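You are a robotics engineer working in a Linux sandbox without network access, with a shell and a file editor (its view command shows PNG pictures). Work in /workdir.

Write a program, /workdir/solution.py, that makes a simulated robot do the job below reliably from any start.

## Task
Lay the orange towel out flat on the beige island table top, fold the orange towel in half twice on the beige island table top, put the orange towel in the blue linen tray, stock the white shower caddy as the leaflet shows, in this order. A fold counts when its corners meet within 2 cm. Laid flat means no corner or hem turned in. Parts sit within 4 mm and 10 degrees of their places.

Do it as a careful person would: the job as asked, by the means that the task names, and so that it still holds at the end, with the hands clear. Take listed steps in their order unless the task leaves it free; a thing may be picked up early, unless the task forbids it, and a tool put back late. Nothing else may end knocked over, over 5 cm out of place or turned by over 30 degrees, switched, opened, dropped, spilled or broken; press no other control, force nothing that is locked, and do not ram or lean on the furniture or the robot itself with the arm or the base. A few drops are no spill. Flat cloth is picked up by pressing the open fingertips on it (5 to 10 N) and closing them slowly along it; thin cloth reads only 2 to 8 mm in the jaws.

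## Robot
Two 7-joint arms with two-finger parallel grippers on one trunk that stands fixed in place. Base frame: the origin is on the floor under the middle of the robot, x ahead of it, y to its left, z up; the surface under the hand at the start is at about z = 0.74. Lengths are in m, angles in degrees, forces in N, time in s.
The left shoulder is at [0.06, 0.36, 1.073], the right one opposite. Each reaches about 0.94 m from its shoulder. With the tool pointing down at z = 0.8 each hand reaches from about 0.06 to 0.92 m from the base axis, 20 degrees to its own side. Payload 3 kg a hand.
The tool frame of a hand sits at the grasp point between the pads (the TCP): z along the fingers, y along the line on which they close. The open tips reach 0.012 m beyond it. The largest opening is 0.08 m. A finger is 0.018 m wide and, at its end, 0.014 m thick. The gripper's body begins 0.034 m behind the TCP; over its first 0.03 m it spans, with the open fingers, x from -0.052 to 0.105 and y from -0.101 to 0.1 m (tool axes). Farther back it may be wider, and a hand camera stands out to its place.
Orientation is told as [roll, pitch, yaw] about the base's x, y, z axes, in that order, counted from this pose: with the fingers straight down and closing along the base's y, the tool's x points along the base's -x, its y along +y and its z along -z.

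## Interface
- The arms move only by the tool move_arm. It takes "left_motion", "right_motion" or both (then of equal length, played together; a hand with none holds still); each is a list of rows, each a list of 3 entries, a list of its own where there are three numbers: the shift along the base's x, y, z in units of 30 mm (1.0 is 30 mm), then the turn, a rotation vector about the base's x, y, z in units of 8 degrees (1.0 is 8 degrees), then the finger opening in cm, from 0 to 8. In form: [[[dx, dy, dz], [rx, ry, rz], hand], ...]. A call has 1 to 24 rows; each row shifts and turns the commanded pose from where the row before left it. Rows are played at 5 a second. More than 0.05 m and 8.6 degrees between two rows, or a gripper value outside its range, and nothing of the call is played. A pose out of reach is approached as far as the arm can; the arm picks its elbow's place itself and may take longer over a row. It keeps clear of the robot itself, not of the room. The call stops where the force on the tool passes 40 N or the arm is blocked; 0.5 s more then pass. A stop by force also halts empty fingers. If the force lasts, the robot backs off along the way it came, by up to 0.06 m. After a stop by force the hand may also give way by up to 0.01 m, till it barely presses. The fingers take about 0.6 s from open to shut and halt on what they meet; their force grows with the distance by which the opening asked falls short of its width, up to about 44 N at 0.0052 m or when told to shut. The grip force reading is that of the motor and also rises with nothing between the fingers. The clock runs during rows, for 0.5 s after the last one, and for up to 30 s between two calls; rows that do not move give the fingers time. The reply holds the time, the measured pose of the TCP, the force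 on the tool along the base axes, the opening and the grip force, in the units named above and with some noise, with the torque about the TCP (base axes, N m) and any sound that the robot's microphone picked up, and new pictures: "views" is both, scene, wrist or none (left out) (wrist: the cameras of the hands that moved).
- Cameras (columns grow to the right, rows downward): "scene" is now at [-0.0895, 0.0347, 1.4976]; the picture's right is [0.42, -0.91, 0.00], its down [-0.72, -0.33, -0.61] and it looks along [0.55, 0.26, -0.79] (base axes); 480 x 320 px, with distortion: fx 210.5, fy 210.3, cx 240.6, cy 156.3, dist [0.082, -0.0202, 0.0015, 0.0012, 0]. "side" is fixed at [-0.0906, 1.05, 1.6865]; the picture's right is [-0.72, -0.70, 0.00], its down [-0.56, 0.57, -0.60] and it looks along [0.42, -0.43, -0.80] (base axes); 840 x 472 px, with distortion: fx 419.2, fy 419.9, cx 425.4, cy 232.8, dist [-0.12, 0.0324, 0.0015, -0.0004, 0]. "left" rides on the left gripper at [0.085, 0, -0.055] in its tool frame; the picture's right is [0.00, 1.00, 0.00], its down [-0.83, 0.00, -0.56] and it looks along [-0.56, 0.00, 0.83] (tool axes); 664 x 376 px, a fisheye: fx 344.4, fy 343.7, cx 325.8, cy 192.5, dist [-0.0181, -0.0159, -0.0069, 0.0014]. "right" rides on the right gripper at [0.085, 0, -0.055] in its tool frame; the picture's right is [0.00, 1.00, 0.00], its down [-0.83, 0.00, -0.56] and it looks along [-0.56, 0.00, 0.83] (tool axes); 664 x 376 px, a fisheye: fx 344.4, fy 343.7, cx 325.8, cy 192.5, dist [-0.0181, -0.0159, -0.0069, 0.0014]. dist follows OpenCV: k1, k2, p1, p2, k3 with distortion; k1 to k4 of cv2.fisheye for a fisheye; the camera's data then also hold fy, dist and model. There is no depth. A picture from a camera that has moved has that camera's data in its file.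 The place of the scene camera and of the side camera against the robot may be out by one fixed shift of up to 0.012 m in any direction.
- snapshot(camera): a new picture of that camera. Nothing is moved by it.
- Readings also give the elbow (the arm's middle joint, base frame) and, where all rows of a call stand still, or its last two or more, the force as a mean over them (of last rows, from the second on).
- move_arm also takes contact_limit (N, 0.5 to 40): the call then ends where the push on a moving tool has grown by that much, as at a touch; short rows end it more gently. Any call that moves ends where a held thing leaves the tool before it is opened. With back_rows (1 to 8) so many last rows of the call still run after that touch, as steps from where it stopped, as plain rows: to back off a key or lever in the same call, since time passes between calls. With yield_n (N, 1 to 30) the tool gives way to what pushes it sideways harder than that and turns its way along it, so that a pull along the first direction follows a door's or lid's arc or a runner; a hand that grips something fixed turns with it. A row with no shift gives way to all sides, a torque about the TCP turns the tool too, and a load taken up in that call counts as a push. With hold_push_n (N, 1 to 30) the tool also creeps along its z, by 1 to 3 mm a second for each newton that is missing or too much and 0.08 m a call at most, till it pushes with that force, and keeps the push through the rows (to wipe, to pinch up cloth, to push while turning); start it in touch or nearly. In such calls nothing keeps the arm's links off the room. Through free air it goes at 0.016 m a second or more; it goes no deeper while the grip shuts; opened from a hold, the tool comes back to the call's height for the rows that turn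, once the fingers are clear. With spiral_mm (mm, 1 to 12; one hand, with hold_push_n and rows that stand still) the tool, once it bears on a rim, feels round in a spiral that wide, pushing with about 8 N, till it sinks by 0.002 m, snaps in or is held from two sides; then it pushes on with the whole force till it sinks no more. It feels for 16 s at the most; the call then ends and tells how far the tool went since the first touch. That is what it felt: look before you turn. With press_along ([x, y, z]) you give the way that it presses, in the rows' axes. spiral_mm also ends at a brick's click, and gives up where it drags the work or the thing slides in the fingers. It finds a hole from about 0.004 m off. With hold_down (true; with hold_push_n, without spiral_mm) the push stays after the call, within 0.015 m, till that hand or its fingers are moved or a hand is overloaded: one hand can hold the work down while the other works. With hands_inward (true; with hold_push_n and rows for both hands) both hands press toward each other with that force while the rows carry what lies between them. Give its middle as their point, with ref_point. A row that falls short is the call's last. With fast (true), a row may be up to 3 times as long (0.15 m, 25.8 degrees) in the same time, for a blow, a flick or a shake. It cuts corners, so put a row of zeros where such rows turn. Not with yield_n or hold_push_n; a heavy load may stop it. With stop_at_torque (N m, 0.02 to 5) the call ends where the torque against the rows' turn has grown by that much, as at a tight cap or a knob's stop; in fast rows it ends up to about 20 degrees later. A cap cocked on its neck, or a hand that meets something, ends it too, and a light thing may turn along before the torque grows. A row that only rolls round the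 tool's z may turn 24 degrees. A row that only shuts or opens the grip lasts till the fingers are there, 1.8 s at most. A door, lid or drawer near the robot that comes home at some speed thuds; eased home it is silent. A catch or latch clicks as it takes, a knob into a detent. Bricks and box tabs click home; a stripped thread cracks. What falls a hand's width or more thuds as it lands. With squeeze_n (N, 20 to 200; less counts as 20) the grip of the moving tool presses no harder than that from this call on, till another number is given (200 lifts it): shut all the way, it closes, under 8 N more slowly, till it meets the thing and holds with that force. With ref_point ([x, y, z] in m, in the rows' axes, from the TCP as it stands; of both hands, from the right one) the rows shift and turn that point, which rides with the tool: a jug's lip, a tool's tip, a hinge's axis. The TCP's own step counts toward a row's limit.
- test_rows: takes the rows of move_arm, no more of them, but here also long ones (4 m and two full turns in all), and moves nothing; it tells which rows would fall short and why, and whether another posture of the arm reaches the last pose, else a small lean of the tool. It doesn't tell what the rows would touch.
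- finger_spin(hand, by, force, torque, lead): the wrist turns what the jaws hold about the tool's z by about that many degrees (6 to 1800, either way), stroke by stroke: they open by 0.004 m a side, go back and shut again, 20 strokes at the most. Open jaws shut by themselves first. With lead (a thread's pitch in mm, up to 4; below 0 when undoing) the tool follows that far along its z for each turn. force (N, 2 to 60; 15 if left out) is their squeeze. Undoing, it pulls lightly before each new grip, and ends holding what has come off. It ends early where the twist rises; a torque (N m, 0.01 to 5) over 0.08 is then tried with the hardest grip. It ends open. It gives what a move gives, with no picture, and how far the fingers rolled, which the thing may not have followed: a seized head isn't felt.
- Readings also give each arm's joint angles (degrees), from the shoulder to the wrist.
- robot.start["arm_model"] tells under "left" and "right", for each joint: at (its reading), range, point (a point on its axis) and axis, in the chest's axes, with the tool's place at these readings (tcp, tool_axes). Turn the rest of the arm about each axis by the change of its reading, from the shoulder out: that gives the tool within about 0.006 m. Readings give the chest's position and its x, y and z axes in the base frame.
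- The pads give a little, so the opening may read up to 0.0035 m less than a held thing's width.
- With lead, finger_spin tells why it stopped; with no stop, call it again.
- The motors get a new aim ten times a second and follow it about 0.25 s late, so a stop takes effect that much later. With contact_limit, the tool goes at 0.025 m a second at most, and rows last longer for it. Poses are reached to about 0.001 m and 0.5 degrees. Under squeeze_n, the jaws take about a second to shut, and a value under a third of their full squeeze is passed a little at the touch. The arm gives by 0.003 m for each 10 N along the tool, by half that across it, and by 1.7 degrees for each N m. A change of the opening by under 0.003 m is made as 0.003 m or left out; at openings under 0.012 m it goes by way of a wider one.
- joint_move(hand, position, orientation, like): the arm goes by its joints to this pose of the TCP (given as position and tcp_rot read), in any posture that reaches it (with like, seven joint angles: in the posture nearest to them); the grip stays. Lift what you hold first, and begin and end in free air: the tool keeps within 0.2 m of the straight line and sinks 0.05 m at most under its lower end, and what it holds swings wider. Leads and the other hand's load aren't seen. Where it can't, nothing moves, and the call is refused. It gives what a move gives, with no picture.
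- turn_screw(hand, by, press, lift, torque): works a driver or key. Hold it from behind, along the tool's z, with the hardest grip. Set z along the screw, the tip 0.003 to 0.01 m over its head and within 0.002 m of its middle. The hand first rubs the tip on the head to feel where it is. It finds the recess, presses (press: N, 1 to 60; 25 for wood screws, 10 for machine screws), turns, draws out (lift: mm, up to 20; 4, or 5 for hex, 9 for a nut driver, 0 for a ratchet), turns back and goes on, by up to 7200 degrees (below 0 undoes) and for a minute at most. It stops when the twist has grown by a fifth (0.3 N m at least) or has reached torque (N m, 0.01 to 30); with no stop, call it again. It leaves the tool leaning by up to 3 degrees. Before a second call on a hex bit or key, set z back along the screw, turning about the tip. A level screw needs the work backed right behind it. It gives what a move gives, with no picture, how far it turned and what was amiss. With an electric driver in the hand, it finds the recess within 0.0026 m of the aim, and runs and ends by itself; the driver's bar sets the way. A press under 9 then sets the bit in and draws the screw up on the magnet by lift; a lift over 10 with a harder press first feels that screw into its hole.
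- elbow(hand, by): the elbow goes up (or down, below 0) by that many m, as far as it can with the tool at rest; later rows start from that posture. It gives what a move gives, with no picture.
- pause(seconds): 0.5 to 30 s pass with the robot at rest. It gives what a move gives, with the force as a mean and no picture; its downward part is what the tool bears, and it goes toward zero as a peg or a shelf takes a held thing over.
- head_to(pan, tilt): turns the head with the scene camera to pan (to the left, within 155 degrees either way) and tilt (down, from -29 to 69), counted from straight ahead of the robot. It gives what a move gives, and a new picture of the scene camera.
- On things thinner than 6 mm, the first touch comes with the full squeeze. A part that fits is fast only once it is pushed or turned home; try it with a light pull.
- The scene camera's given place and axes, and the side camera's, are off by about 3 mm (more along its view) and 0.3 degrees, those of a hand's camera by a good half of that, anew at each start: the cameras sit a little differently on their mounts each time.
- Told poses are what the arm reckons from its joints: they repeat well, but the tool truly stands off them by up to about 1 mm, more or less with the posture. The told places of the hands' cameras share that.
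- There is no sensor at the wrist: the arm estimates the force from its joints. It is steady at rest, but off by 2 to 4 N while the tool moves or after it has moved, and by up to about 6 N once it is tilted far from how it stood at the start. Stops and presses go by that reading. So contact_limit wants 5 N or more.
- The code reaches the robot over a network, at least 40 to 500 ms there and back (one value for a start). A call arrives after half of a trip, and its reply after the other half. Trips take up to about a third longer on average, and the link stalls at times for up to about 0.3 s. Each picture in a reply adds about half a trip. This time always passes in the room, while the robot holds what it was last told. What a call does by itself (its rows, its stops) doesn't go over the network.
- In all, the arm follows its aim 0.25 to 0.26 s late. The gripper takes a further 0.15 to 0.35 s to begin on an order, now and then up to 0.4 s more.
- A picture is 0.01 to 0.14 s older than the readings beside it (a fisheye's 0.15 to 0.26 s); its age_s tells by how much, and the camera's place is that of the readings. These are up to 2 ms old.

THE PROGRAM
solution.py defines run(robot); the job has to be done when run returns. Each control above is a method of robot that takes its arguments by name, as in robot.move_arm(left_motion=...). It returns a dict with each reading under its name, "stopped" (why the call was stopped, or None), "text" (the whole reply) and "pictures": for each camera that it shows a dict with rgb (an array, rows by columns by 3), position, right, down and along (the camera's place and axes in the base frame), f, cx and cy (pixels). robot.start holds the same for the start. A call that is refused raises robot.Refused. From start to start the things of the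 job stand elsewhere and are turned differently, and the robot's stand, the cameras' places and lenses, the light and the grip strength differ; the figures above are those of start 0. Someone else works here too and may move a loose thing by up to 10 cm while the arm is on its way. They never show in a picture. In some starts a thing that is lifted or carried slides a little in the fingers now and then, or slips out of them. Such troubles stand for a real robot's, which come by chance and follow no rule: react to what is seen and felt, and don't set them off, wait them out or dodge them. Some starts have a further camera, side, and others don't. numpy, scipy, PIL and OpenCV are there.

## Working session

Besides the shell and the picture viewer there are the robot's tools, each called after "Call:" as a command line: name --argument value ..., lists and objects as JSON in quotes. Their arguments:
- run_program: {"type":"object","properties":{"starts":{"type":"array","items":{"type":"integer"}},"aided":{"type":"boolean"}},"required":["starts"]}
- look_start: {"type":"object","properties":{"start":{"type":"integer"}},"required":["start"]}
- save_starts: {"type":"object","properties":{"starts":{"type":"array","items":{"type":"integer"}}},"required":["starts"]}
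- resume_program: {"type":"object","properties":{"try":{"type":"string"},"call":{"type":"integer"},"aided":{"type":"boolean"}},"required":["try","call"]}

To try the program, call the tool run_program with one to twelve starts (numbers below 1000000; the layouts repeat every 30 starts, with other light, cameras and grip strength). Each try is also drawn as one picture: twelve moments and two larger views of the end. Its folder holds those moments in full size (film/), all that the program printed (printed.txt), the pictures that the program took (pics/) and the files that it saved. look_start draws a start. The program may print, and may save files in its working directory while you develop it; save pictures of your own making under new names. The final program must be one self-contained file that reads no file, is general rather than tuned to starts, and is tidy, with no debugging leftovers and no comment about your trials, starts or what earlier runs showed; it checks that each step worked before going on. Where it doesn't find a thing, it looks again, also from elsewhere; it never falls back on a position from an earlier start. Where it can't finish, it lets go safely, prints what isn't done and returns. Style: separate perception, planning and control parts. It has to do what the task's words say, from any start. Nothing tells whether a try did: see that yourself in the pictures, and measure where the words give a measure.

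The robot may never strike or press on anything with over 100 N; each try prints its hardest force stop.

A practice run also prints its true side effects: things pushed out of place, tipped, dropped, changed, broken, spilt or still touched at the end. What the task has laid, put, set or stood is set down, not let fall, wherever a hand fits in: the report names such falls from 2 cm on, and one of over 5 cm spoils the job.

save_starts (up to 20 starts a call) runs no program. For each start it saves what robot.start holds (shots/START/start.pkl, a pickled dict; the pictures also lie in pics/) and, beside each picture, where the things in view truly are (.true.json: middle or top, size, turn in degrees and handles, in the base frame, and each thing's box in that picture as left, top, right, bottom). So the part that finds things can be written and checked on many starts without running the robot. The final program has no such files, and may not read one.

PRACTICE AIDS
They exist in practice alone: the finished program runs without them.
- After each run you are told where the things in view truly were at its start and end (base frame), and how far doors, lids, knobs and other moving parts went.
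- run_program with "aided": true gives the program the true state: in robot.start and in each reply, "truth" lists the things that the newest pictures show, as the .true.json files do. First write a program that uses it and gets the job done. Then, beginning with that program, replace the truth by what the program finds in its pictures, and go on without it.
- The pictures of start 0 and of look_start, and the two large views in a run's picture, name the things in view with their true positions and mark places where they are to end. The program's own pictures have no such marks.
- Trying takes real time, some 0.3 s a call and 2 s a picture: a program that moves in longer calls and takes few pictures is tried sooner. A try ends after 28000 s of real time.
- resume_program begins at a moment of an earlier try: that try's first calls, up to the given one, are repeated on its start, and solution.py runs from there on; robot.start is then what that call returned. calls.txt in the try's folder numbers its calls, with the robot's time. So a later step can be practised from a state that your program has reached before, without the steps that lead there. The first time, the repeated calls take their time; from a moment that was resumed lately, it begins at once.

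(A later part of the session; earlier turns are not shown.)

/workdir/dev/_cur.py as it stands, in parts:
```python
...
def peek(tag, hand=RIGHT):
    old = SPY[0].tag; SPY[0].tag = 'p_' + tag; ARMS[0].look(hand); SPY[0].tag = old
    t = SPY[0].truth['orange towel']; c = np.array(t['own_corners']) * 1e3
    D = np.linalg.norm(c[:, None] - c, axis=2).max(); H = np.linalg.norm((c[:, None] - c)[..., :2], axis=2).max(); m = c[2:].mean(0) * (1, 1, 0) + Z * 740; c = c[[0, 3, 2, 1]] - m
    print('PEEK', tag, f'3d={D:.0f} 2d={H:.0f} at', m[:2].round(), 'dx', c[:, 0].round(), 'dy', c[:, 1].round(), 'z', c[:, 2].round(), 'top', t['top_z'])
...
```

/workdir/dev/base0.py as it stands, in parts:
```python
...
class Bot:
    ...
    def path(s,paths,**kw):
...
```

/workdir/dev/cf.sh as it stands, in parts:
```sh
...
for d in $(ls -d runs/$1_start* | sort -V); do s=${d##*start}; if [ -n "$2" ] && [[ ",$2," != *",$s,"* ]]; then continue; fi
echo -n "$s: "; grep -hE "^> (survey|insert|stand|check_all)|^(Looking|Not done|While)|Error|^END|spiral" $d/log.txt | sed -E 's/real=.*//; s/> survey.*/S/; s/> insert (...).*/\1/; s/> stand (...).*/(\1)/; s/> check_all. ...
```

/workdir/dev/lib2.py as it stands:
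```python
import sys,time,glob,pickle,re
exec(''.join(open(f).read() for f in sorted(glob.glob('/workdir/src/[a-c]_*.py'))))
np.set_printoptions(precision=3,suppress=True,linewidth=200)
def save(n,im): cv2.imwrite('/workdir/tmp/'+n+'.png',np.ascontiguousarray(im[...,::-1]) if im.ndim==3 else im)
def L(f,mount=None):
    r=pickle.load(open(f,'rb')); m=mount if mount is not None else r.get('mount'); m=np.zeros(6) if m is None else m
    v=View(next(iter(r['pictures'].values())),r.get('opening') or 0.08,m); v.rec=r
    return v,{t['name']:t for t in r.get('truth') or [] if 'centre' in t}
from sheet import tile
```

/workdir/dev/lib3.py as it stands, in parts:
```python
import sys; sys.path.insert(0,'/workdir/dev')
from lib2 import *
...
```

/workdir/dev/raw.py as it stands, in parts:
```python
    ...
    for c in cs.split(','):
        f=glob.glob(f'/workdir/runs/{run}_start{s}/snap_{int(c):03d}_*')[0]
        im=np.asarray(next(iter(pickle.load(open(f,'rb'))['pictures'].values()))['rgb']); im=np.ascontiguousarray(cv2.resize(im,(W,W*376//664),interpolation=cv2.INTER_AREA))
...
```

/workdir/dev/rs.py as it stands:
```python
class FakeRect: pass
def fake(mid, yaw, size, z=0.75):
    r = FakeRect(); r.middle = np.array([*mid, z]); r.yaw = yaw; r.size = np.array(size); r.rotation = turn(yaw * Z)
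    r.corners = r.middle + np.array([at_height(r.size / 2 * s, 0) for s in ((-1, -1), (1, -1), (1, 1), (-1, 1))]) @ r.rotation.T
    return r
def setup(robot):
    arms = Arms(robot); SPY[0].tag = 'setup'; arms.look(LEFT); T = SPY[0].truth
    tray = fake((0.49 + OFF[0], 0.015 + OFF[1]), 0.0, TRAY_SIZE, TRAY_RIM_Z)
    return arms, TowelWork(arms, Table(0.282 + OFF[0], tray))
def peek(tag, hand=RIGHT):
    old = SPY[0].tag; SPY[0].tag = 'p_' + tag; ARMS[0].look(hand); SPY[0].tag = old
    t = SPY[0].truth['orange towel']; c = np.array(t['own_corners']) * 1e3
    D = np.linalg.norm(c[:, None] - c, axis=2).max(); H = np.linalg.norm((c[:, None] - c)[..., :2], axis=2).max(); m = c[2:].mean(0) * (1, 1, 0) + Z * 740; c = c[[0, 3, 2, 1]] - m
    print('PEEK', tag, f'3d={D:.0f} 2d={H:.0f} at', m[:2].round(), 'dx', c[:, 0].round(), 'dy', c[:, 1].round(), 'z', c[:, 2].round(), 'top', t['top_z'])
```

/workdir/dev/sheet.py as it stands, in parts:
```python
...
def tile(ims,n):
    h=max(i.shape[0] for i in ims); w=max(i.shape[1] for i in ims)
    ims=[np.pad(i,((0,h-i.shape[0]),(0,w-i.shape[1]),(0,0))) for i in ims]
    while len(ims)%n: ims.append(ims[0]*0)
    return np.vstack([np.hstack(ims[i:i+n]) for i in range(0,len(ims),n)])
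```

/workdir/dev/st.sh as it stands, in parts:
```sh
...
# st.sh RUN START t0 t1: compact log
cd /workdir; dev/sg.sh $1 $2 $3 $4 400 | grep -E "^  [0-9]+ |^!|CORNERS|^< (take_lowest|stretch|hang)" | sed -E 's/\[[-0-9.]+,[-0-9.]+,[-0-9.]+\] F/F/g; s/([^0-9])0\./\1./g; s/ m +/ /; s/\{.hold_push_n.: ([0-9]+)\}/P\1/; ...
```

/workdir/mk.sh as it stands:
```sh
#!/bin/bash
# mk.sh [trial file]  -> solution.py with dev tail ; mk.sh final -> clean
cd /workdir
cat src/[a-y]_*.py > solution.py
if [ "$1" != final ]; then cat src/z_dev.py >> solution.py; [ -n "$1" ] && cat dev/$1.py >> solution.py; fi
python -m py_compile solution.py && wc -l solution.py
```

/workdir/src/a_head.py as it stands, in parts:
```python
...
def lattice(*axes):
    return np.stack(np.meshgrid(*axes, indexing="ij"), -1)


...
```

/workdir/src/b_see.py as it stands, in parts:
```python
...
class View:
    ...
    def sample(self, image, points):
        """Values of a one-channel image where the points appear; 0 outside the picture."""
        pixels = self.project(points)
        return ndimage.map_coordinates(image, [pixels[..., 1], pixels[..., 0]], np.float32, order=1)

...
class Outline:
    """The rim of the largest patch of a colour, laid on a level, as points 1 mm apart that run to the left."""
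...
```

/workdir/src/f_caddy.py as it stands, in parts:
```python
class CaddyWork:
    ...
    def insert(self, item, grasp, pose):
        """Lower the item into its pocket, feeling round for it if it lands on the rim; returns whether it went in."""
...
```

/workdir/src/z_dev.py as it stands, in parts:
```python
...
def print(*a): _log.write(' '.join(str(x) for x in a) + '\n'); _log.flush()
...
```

```bash
cd /workdir; cat src/f_caddy.py; grep -n -A14 '^> take_lowest_corner right' runs/074_start282/log.txt | head -22 | sed -E 's/ j=\[[^]]*\]//g' | cut -c1-220; grep -B8 '^> take_lowest_corner right' runs/074_start282/log.txt | head -8 | sed -E 's/ j=\[[^]]*\]//g' | cut -c1-260
```

```text
class CaddyWork:
    """Stocking the caddy, and before that clearing the towel's lane of its items."""

    # Where the camera looks to survey the table: how far ahead, how far aside, and at which yaw.
    SURVEY = ((0.2, 0.1, -90), (0.13, 0.45, -125), (0.17, 0.33, -65), (0.13, 0.27, -10), (0.13, 0.52, 5), (0.17, 0.45, 65))

    def __init__(self, arms, table):
        self.arms, self.table = arms, table
        self.stock, self.way_back, self.surveys, self.is_calibrated = None, None, 0, False

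    def clear_lane(self):
        """Move the items that lie in the towel's way to the far side of the board."""
        self.work_off(lambda: self.stock.in_lane(), lambda item: self.stock.steps_out_of_lane(item), 10)

    def do(self):
        """Seat the items in the leaflet's order."""
        self.work_off(lambda: [item for item in ITEMS if item not in self.stock.seated],
                      lambda item: self.stock.steps_to_seat(item), 30)

    def work_off(self, waiting, steps_for, most):
        """Handle the waiting items till a fresh survey shows none; after a trouble, look at everything anew."""
        known, failure = False, "the table could not be surveyed"
        for _ in range(most):
            try:
                if not known or not waiting():
                    self.let_go()
                    self.survey()
                    known = True
                    if not waiting():
                        return
                item = waiting()[0]
                failure = f"the {item.name} is not where it should be"
                if item not in self.stock.loose:
                    raise Trouble(f"the {item.name} is not to be seen")
                self.transfer(steps_for(item))
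            except Trouble as trouble:
                print(f"Looking at the items anew: {trouble}")
                known = False
        raise Trouble(failure)

    # ---- Looking -------------------------------------------------------------------------------------

    def look(self):
        self.arms.wait(LEFT, 1)
        return self.arms.look(LEFT)

    def survey(self):
        """Find the caddy, its board, the free table and the items, each time from other sides."""
        arms, spot, seated = self.arms, self.table.spot, self.stock.seated if self.stock else []
        arms.travel({RIGHT: self.table.rest(RIGHT)}, grip=OPEN, within=0.1)
        swing, self.surveys = (0, 15, -15)[self.surveys % 3], self.surveys + 1
        poses = [viewpoint(LEFT, spot(ahead, aside, BOARD_Z + 0.02), yaw + swing, 0.31, 30) for ahead, aside, yaw in self.SURVEY]
        if arms.is_wound(LEFT):
            arms.unwind(LEFT, poses[0])
        views = [arms.look_from(LEFT, pose, grip=OPEN) for pose in poses]
        low, high = spot(-0.03, -0.15, 0), spot(0.5, 0.8, 0)
        caddy = self.locate_caddy(views, spot_caddy(views, low, high), seated)
        self.stock = stock = Stock(self.table, caddy, find_board(views, caddy), find_heap(views, low, high),
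                                   free_spots(views, low, high))
        for item in ITEMS:
            self.note_pocket(item, pose_in_pocket(item, caddy, views, stock.things()), 0.004)
        sought = [item for item in ITEMS if item not in stock.poses()]
        stock.loose |= find_items(sought, views, low, high, caddy, stock.board, stock.things())

    def locate_caddy(self, views, caddy, seated):
        """The caddy's exact pose.  The first time, close views of it also tell how the camera sits on its mount."""
        arms = self.arms
        yaws = (70,) if self.is_calibrated else (70, 0, -60)
        views += [arms.look_from(LEFT, viewpoint(LEFT, caddy[0], yaw, 0.19, 20), height=0.89) for yaw in yaws]
        hiding = [solid for item in seated for solid in item.solids(seat(item, caddy))]
        fit = fit_caddy(caddy, views, hiding, arms.mounts[LEFT], calibrate=not self.is_calibrated)
        if fit is None:
            raise Trouble("the caddy's pockets do not show")
        caddy, arms.mounts[LEFT] = fit
        self.is_calibrated = True
        return caddy

    def check_scene(self, view, item, load=()):
        """Make sure that the other things near the hand still stand where they stood; the hand's load may hide them."""
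        for other, pose in self.stock.loose.items():
            near = norm((pose[0] - self.arms.place(LEFT))[:2]) < 0.2
            if other is not item and near and has_left(other, pose, view, [*self.stock.things(other), *load]):
                raise Trouble(f"the {other.name} is no longer where it was")

    def check_caddy(self, view, hiding):
        stock = self.stock
        fit = fit_caddy(stock.caddy, [view], hiding, self.arms.mounts[LEFT])
        if fit:
            stock.caddy = fit[0]
        elif rims_in_sight(view, stock.caddy, hiding) > 45:
            raise Trouble("the caddy is no longer where it was")

    def note_pocket(self, item, pose, within):
        """Count an item that is seen in its pocket as seated if it sits home, else as loose."""
        if is_home(item, pose, self.stock.caddy, within):
            self.stock.seated.append(item)
        elif pose is not None:
            self.stock.loose[item] = pose

    # ---- Handling ------------------------------------------------------------------------------------

    def go_over(self, pose, points, but=None, **options):
        """Go to a pose by the lowest clear way; the points are those of the hand and its load."""
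        if self.arms.is_wound(LEFT) and norm((self.arms.place(LEFT) - pose[0])[:2]) > 0.06:
            self.arms.unwind(LEFT, eased(LEFT, self.table.spot(0.2, 0.35, 1.02), 0), 1.02)
        path = [self.arms.pose(LEFT)]
        for goal in filter(None, (detour(path[0], pose), pose)):
            path += self.stock.way_over(path[-1], goal, points, but)
        self.arms.follow(LEFT, *path[1:], pose, within=0.01, **options)

    def is_above(self, pose):
        place, rotation = self.arms.pose(LEFT)
        return norm((place - pose[0])[:2]) < 0.006 and norm(turn_between(rotation, pose[1])) < 5

    def in_reach(self, transfers):
        """The first of the transfers that the arm would get through."""
        for transfer in transfers[:5]:
            stops = [raised(pose, height) for pose in (transfer.pick, transfer.drop) for height in (0.08, 0, 0.08)]
            if self.arms.reaches(LEFT, stops):
                return transfer
        return None

    def transfer(self, steps):
        """Carry out the first of the planned steps that is in reach."""
        if self.arms.is_wound(LEFT):
            self.arms.unwind(LEFT, eased(LEFT, self.table.spot(0.2, 0.35, 0.97), 0))
        for transfers in steps:
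            transfer = self.in_reach(transfers)
            if transfer:
                transfer = self.approach(transfer, [each.grasp for each in transfers[:40]])
                self.pick(transfer)
                return self.set_down(transfer)
        raise Trouble("the hand has no room to take the item")

    def approach(self, transfer, shortlist):
        """Measure the item from the side and from above the grasp; returns the transfer for where it truly is."""
        arms, stock, item = self.arms, self.stock, transfer.item
        yaw = lean_and_yaw(LEFT, transfer.pick)[1]
        self.go_over(stock.lookout(item, stock.loose[item], yaw + np.array((-90, -60, 60, 90))), hand_points(OPEN), grip=OPEN)
        views = [self.look()]
        for _ in range(3):
            top = carried(item.skin, stock.loose[item])[:, 2].max()
            self.go_over(raised(transfer.pick, top + 0.04 - transfer.pick[0][2]), hand_points(OPEN), grip=transfer.opening)
            views.append(self.look())
            self.check_scene(views[-1], item)
            pose = refine_item(item, stock.loose[item], views, stock.things(item))
            if pose is None:
                raise Trouble(f"the {item.name} is not where it was")
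            stock.loose[item] = pose
            same = stock.transfers(item, transfer.goals, transfer.cost + 3, [transfer.grasp], transfer.pick[1])
            transfer = same[0] if same else self.in_reach(stock.transfers(item, transfer.goals, among=shortlist))
            if transfer is None:
                break
            if self.is_above(transfer.pick) and arms.grips[LEFT] == transfer.opening:
                return transfer
        raise Trouble(f"the hand has no room to take the {item.name}")

    def pick(self, transfer):
        arms, item, pose = self.arms, transfer.item, transfer.pick
        self.way_back = pose
        arms.follow(LEFT, (at_height(pose[0], arms.place(LEFT)[2] - 0.008), pose[1]))
        if arms.follow(LEFT, pose, step=0.005, contact_limit=7) and arms.place(LEFT)[2] > pose[0][2] + 0.002:
            raise Trouble(f"the hand touched something on its way to the {item.name}")
        arms.fingers([LEFT], [SHUT] * 2)
        if abs(arms.opening(LEFT) + 0.001 - transfer.grasp.width) > 0.004:
            arms.fingers([LEFT], [transfer.opening] * 2)
            raise Trouble(f"the fingers did not close on the {item.name}")

    def set_down(self, transfer):
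        """Carry the item over its goal, see how it sits in the fingers, lower it and let go."""
        arms, stock, (_, item, grasp, _, _, pose, goals) = self.arms, self.stock, transfer
        to_seat = caddy_solid(stock.caddy).distance(at_height(goals[0].pose[0], CADDY_TOP_Z)) < 0.01
        del stock.loose[item]
        for _ in range(6):
            load = carried(item.skin, inverse(grasp.pose))
            hover = raised(pose, (CADDY_TOP_Z if to_seat else TABLE_Z) + 0.02 - carried(load, pose)[:, 2].min())
            self.go_over(hover, np.vstack([hand_points(grasp.width), load]), step=0.035)
            view = self.look()
            held = held_pose(item, compose(arms.pose(LEFT), inverse(grasp.pose)), arms.pose(LEFT), view)
            if held is None:
                raise Trouble(f"the {item.name} has shifted in the fingers")
            grasp = grasp._replace(pose=compose(inverse(held), arms.pose(LEFT)))
            if to_seat:
                self.check_caddy(view, stock.things()[1:] + item.solids(held))
                goals = stock.seats(item)
            self.check_scene(view, item, item.solids(held))
            pose = best_pose(item, grasp, goals, DROP_PLAY, stock.obstacles(), present=arms.pose(LEFT)[1])[1]
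            if pose is None:
                raise Trouble(f"the {item.name} sits too badly in the fingers")
            if self.is_above(pose) and (self.insert if to_seat else self.stand)(item, grasp, pose):
                return
        raise Trouble(f"the {item.name} could not be set down in its place")

    def stand(self, item, grasp, pose):
        arms = self.arms
        arms.follow(LEFT, raised(pose, 0.008), raised(pose, 0.005), raised(pose, 0.002), pose, raised(pose, -0.001),
                    step=0.005, contact_limit=7)
        place, rotation = compose(arms.pose(LEFT), inverse(grasp.pose))
        self.stock.loose[item] = resting(item, place, levelled(item, rotation), TABLE_Z)
        self.release(grasp.width + PICK_PLAY)
        return True

    def insert(self, item, grasp, pose):
        """Lower the item into its pocket, feeling round for it if it lands on the rim; returns whether it went in."""
        arms, stock = self.arms, self.stock
        depth = CADDY_TOP_Z - carried(item.skin, compose(pose, inverse(grasp.pose)))[:, 2].min()
        if item.round:
            poses = [raised(pose, depth + height) for height in (0.008, 0.004, 0.002, 0, -0.002, -0.004)] + [pose]
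        else:
            poses = way_in(item, grasp, pose)
        arms.follow(LEFT, poses[0])
        arms.follow(LEFT, poses[1], step=0.004, contact_limit=7)
        early = np.clip(arms.place(LEFT)[2] - poses[1][0][2], 0, 0.005)
        arms.follow(LEFT, *(raised(each, early) for each in poses[2:-1]), poses[-1], step=0.004, contact_limit=7)
        if arms.place(LEFT)[2] > pose[0][2] + depth - 0.008:
            arms.fingers([LEFT], [SHUT] * 3, hold_push_n=5, spiral_mm=4, press_along=[0, 0, -1])
        if arms.place(LEFT)[2] > pose[0][2] + depth - 0.008 or norm(turn_between(arms.pose(LEFT)[1], pose[1])) > 5:
            arms.follow(LEFT, raised(arms.pose(LEFT), depth + 0.01), step=0.02)
            return False
        self.release(grasp.width + DROP_PLAY)
        self.note_pocket(item, pose_in_pocket(item, stock.caddy, [self.look()], stock.things()) or seat(item, stock.caddy), 0.009)
        return True

    def release(self, opening):
        self.arms.fingers([LEFT], [opening] * 2)
        self.arms.follow(LEFT, raised(self.arms.pose(LEFT), 0.06), step=0.02)

    def let_go(self):
        """Set down on the bare table whatever the hand holds, the way up that it rested before."""
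        arms = self.arms
        if not arms.holds(LEFT):
            return arms.follow(LEFT, raised(arms.pose(LEFT), max(0.0, 0.92 - arms.place(LEFT)[2])), within=0.1)
        place, (picked, rotation) = at_height(self.stock.free_spot(None), TABLE_Z + 0.015), self.way_back
        pose = min(((place, turn(angle * Z) @ rotation) for angle in range(0, 360, 30)), key=effort)
        arms.unwind(LEFT, raised(pose, 0.27), 1.02)
        arms.follow(LEFT, raised(pose, picked[2] + 0.03 - place[2]))
        arms.follow(LEFT, pose, step=0.004, contact_limit=6)
        return self.release(min(OPEN, arms.opening(LEFT) + 0.02))


285:> take_lowest_corner right real=816
286-  150 t=282 m  r: [0.4425, 0.2501, 1.3102] [-7.5, -11.4, 90.9] F[1.0, 0.8, -0.3] o=0.0 
287-    TEXT right hand out of reach, approached as far as the arm can: row 2 (row 2: the arm is stretched; short by 0.021 m and 0.0 degrees)
288-  151 t=286 m  l: [0.444, 0.6693, 1.0614] [0.2, -51.8, -90.1] F[-1.5, -0.7, -1.9] o=0.0801 r: [0.4443, 0.36, 1.3294] [-24.4, -37.8, 98.3] F[0.9, -0.6, -1.6] o=0.0 
289-  152 t=287 m  r: [0.4442, 0.3599, 1.3294] [-24.4, -37.8, 98.3] F[0.8, -0.4, -1.8] o=0.0 
290-  153 snap left take_lowest_corner [[0.552, 0.194, 0.743], [0.432, 0.444, 0.758], [0.34, 0.139, 0.743], [0.299, 0.305, 0.747]] 0.35 0.806
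291-  154 t=291 m  r: [0.4438, -0.0028, 1.0927] [0.1, -0.4, 90.3] F[1.1, 0.7, -0.8] o=0.0 
292-  155 t=293 m  l: [0.4431, 0.3232, 0.9708] [-0.2, 3.1, -89.7] F[1.0, 1.0, -0.2] o=0.0801 
293-  156 t=295 m  l: [0.444, 0.3243, 0.9722] [-0.2, 2.9, -89.7] F[-0.7, 0.2, 0.1] o=0.0801 
294-  157 snap left take_lowest_corner [[0.552, 0.194, 0.743], [0.432, 0.444, 0.758], [0.34, 0.139, 0.743], [0.299, 0.305, 0.747]] 0.35 0.806
295-> pinch_corner left C([0.321 0.373] -78 101) real=837
296-  158 test every row is in reach
297-> pinch {left: P([0.3275, 0.3401, 0.755] z=[-0.15, 0.31, -0.94] x=116.8)} real=837
298-> pressing_height 1 real=837
299-< pressing_height 0.7581
--
543:> take_lowest_corner right real=1705
544-  296 t=550 m  r: [0.4433, 0.2506, 1.3107] [-7.6, -11.7, 90.8] F[0.2, 1.3, -2.5] o=0.0073 
545-    TEXT right hand out of reach, approached as far as the arm can: row 2 (row 2: the arm is stretched; short by 0.019 m and 0.0 degrees)
546-  297 t=553 m  l: [0.4435, 0.6704, 1.0613] [0.0, -52.0, -90.2] F[0.7, -1.2, -1.1] o=0.0801 r: [0.4439, 0.36, 1.3297] [-24.3, -37.6, 98.4] F[0.0, 0.2, -3.1] o=0.0073 
547-  298 t=555 m  r: [0.444, 0.3599, 1.3295] [-24.3, -37.6, 98.4] F[0.2, -0.1, -2.8] o=0.0073 
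548-  299 snap left take_lowest_corner [[0.442, 0.329, 1.32], [0.454, 0.347, 1.093], [0.456, 0.462, 0.813], [0.381, 0.373, 0.905]] 0.09 1.335
  145 t=273 m {'hold_push_n': 8} r: [0.4581, 0.2545, 0.756] [-0.5, -0.6, 111.9] F[1.0, 1.0, 7.6] o=0.0052 
> has_layers [right] 1 0.0012 real=791
< has_layers True
< take_lowest_corner 0.4087
  146 t=274 m  l: [0.4439, 0.5067, 1.0082] [0.2, -0.1, -89.8] F[-0.9, -0.8, -1.3] o=0.0088 r: [0.4569, 0.253, 0.8696] [-0.2, -0.4, 111.9] F[1.8, -0.8, -0.8] o=0.0047 
  147 t=277 m  l: [0.4436, 0.4514, 1.2699] [-0.1, -0.2, -89.8] F[1.1, -0.9, -1.8] o=0.0086 r: [0.4435, 0.2507, 1.271] [-7.5, -11.4, 90.8] F[1.6, 0.6, -2.8] o=0.0044 
  148 t=278 m  l: [0.4435, 0.4513, 1.2702] [0.0, -0.2, -90.1] F[1.1, -1.0, -1.0] o=0.0801 stopped in row 1 (right hand): the held thing left the tool; the commanded pose is now the
  149 t=281 m  l: [0.4239, 0.6312, 1.0204] [-0.1, -0.2, -44.9] F[0.4, -2.1, -2.1] o=0.0801 
```

```bash
cd /workdir; for s in 273 275 279 281 288 289 270 276 285; do echo == $s; awk '/^> take_end/{p=1} /^> spread|^! |^< take_end/{if(p)print} p&&/hold_push|contact_limit|^< measure/{print} /^< put_in_tray|^! put_in_tray|^> gather|c_survey/{p=0}' runs/074_start$s/log.txt | sed -E 's/ j=\[[^]]*\]//g; s/stopped in (row [0-9]+)[^:]*: /\1 /; s/real=[0-9]+//; s/\{.hold_push_n.: ([0-9]+)\}/hp\1/; s/\{.contact_limit.: 12\}/cl/; s/ext=.*//; s/functools.*//' | cut -c1-150; done 2>&1 | head -90; cat dev/r8.py; cat mr.sh
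```

```text
== 273
< measure Rect(mid=[0.459 0.339] yaw=-0.6 size=[158.296 243.42 ] 
  183 t=334 m cl r: [0.4341, 0.2434, 0.7616] [10.3, -0.2, -0.4] F[2.0, -1.1, 0.3] o=0.0796 
  184 t=336 m hp10 r: [0.4343, 0.2442, 0.7607] [9.6, -0.1, -0.5] F[0.9, -6.7, 8.9] o=0.0799 
  185 t=340 m hp10 r: [0.4345, 0.2765, 0.7607] [19.1, -0.3, -0.3] F[2.7, -3.5, 8.6] o=0.0177 
< take_end [[0.435 0.286 0.756], -90.5725]
> spread function 
< measure Rect(mid=[ 0.491 -0.006] yaw=1.3 size=[239.648 156.503] 
== 275
< measure Rect(mid=[0.511 0.344] yaw=-0.4 size=[154.859 241.112] 
  234 t=432 m cl r: [0.4856, 0.2502, 0.7618] [10.1, 0.0, -0.7] F[-0.1, 1.9, 1.0] o=0.08 
  235 t=434 m hp10 r: [0.4857, 0.2507, 0.7611] [9.5, -0.1, -0.8] F[-2.2, -3.8, 9.5] o=0.08 
  236 t=438 m hp10 r: [0.4867, 0.2824, 0.7609] [18.9, -0.1, -0.2] F[-0.4, -1.1, 11.5] o=0.0145 
< take_end [[0.486 0.292 0.756], -90.4026]
> spread function 
< measure Rect(mid=[0.546 0.001] yaw=0.8 size=[239.188 155.914] 
== 279
< measure Rect(mid=[0.455 0.341] yaw=1.3 size=[158.53 241.18] 
  142 t=275 m cl r: [0.4318, 0.247, 0.7623] [10.4, 0.0, 1.0] F[0.5, -1.0, -0.3] o=0.08 
  143 t=276 m hp10 r: [0.4321, 0.2473, 0.7614] [9.8, 0.0, 0.9] F[-3.2, -2.5, 9.9] o=0.08 
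  144 t=280 m hp10 r: [0.4328, 0.2792, 0.763] [18.8, -0.1, 1.8] F[-0.3, 0.9, 9.6] o=0.0156 
< take_end [[0.431 0.289 0.757], -88.6885]
> spread function 
< measure Rect(mid=[0.482 0.004] yaw=1.2 size=[237.612 154.196] 
== 281
< measure Rect(mid=[0.46  0.343] yaw=-0.0 size=[158.164 243.303] 
  183 t=315 m cl r: [0.4343, 0.2486, 0.7623] [10.4, 0.0, -0.2] F[-0.4, -0.3, 2.4] o=0.08 
  184 t=316 m hp10 r: [0.4346, 0.2487, 0.7614] [9.9, 0.0, -0.3] F[-2.2, -3.2, 10.3] o=0.08 
  185 t=317 m hp10 r: [0.4355, 0.2518, 0.7613] [10.6, 0.2, -0.2] F[-1.0, 0.4, 1.8] o=0.0701 row 3 the force on the tool passed its limit at 40 N (the 
> spread partial 
< measure Rect(mid=[0.46  0.351] yaw=-4.2 size=[158.01 237.38] 
  196 t=336 m cl r: [0.4282, 0.2602, 0.7616] [10.1, -0.2, -4.3] F[0.0, -0.5, 2.2] o=0.08 
  197 t=338 m hp12 r: [0.4281, 0.2605, 0.761] [9.5, -0.2, -4.4] F[-1.5, -4.6, 10.6] o=0.08 
  198 t=342 m hp12 r: [0.4319, 0.2938, 0.7629] [19.0, -0.1, -4.0] F[-1.0, -0.9, 12.8] o=0.0115 
> spread partial 
< measure Rect(mid=[0.461 0.357] yaw=-6.9 size=[157.494 238.154] 
  208 t=359 m cl r: [0.4242, 0.2684, 0.7619] [10.1, 0.1, -6.9] F[-0.7, 0.7, 2.1] o=0.08 
  209 t=360 m hp14 r: [0.4246, 0.2688, 0.7611] [9.2, 0.0, -7.1] F[-2.6, -4.0, 13.5] o=0.08 
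  210 t=364 m hp14 r: [0.4299, 0.3004, 0.7611] [19.3, -0.5, -6.7] F[-0.9, -2.0, 13.4] o=0.0118 
> spread partial 
! take_end: the fingers did not get hold of all the layers
! put_in_tray: the fingers did not get hold of all the layers
== 288
< measure Rect(mid=[0.503 0.294] yaw=-1.2 size=[157.553 242.941] 
  142 t=248 m cl r: [0.4769, 0.1994, 0.7628] [9.8, 0.1, -1.2] F[-0.9, 0.1, 0.0] o=0.0801 
  143 t=250 m hp10 r: [0.4771, 0.1998, 0.7613] [9.4, 0.1, -1.3] F[-2.2, -3.5, 8.3] o=0.0801 
  144 t=255 m hp10 r: [0.4776, 0.2322, 0.7631] [18.8, -0.3, -0.9] F[0.3, -2.6, 11.1] o=0.0134 
< take_end [[0.478 0.241 0.756], -91.1750]
! check_layers: a layer of the towel slipped out of the fingers
! put_in_tray: a layer of the towel slipped out of the fingers
== 289
< measure Rect(mid=[0.461 0.344] yaw=-1.1 size=[157.524 243.57 ] 
  191 t=354 m cl r: [0.4341, 0.2498, 0.7624] [10.0, 0.1, -1.1] F[-1.2, -0.6, 2.1] o=0.0799 
  192 t=356 m hp10 r: [0.4341, 0.25, 0.7614] [9.6, 0.0, -1.2] F[-3.4, -2.1, 8.3] o=0.0799 
  193 t=360 m hp10 r: [0.4348, 0.2815, 0.7638] [18.4, -0.2, -1.2] F[-2.5, -2.1, 10.5] o=0.0154 
< take_end [[0.435 0.291 0.757], -91.1363]
> spread function 
< measure Rect(mid=[0.476 0.006] yaw=0.0 size=[240.034 155.703] 
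== 270
== 276
== 285
OFF = P.get('off', (0, 0))
def trial(robot):
    arms, w = setup(robot)
    for k, v in P.items(): setattr(TowelWork, k, v)
    stack = Rectangle(Outline(arms.look(LEFT), 'orange', 0.752)); peek('start', LEFT)
    ga = Arms.grip_along
    def g(self, *a, **k):
        r = ga(self, *a, **k); peek('grip', RIGHT); return r
    Arms.grip_along = g
    try: w.put_in_tray(stack)
    finally: peek('end', RIGHT)
#!/bin/bash
# mr.sh trial 'P dict'
cd /workdir; (cat dev/rs.py; echo "P = dict($2)"; cat dev/$1.py; echo "print('PARAMS', P)") > dev/_cur.py; ./mk.sh _cur >/dev/null
```

```bash
cd /workdir; cat > dev/te.py <<'E'
import re,glob,sys
for d in sorted(glob.glob('/workdir/runs/0[5-9]*')):
    try: L=open(d+'/log.txt').read().split('\n')
    except: continue
    out=[];on=False
    for i,l in enumerate(L):
        if l.startswith('> put_in_tray'): on=True; out.append('|')
        if not on: continue
        if 'hold_push' in l and ' r: ' in l and ' l: ' not in l:
            o=float(re.search(r'o=([\d.]+)',l)[1])
            if o<0.078: out.append(f'{o*1e3:.1f}'+('J' if 'passed' in l else ''))
        if l.startswith('> check_layers'):
            m=[re.search(r'o=([\d.]+)',x) for x in L[i-3:i] if 'o=' in x]; out.append(f'air {float(m[-1][1])*1e3:.1f}')
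        if l.startswith('< put_in_tray') or l.startswith('> gather') or l.startswith('END') or l.startswith('> do') : on=False
        if l.startswith('! put_in_tray'): out.append('FAIL '+l[15:45]); on=False
    if out: print(d[-12:],' '.join(out))
E
python dev/te.py | tail -60
```

```text
062_start210 | 20.5 15.9 68.2
062_start216 | 16.6 14.7 69.4 FAIL the layers do not meet: the to
062_start219 | 17.3 14.9 69.4
062_start220 | 16.7 14.7 70.1
062_start222 | 18.7 15.6 68.5
062_start225 | 16.2 14.6 69.4 FAIL the layers do not meet: the to
062_start228 | 16.0 14.0 70.0 FAIL the layers do not meet: the to
062_start239 | 14.8 68.0 16.0 14.1 69.9 FAIL the layers do not meet: the to
070_start180 | 14.6 air 14.6 air 13.2
071_start180 | 14.8 air 14.8 air 13.2
072_start241 | 15.1 air 15.1 air 12.7
072_start242 | 14.8 air 14.8 air 13.2
072_start244 | 16.3 air 16.3 air 13.2
072_start248 | 14.4 air 14.4 air 12.8
072_start250 | 18.1 air 18.1 air 13.3
072_start263 | 11.7 air 11.7 FAIL a layer of the towel slipped o | 15.1 air 15.1
072_start266 | 14.6 air 14.6 air 13.3
073_start263 | 16.2 air 13.3
074_start273 | 17.7 air 13.3
074_start275 | 14.5 air 13.4
074_start279 | 15.6 air 13.6
074_start281 | 70.1J 11.5 11.8 FAIL the fingers did not get hold o
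074_start288 | 13.4 air 11.2 FAIL a layer of the towel slipped o
074_start289 | 15.4 air 13.2
```

```bash
cd /workdir; cat > dev/zoom.py <<'E'
import sys; sys.path.insert(0,'/workdir/dev')
from lib2 import *
# zoom.py ncols RUN_START:call ... : the towel from above, contrast stretched
ims=[]
for a in sys.argv[2:]:
    r,cs=a.split(':'); run,s=r.split('_')
    for c in cs.split(','):
        v,t=L(glob.glob(f'/workdir/runs/{run}_start{s}/snap_{int(c):03d}_*')[0]); o=Outline(v,'orange',0.752); m=o.middle
        g=lattice(m[0]+np.arange(0.13,-0.13,-0.0007),m[1]+np.arange(0.18,-0.18,-0.0007),[0.752])[:,:,0]
        im=np.dstack([v.sample(v.rgb[...,k].astype(np.float32),g) for k in range(3)])
        med=np.median(im[150:220,200:300].reshape(-1,3),0); im=np.ascontiguousarray(np.clip((im-med)*2.2+med*0.9,0,255).astype(np.uint8))
        for p in t['orange towel']['own_corners']:
            cv2.circle(im,(int((m[1]+0.18-p[1])/0.0007),int((m[0]+0.13-p[0])/0.0007)),3,(0,0,255),-1)
        cv2.putText(im,f'{s}:{c}',(4,16),0,0.5,(0,0,255),2); ims.append(im)
save('a',tile(ims,int(sys.argv[1])))
E
python dev/zoom.py 3 074_281:179,192,204 074_288:138 074_273:179 074_279:138 2>&1 | tail -2; grep -h -B1 -E '^! (measure|fold)' runs/074*/log.txt | cut -c1-200
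```

```text
CORNERS [([0.463, 0.132], 43, 10), ([0.681, 0.125], 144, 14), ([0.694, 0.393], -138, 17)]
! measure: the layers do not meet at a corner
! fold: the layers do not meet at a corner
--
! check_layers: a layer of the towel slipped out of the fingers
! fold: a layer of the towel slipped out of the fingers
--
CORNERS [([0.385, 0.4], -46, 7), ([0.541, 0.166], 136, 14), ([0.383, 0.168], 38, 23), ([0.523, 0.395], -132, 37)]
! measure: the four corners lie too far apart
! fold: the four corners lie too far apart
--
! check_layers: a layer of the towel slipped out of the fingers
! fold: a layer of the towel slipped out of the fingers
```

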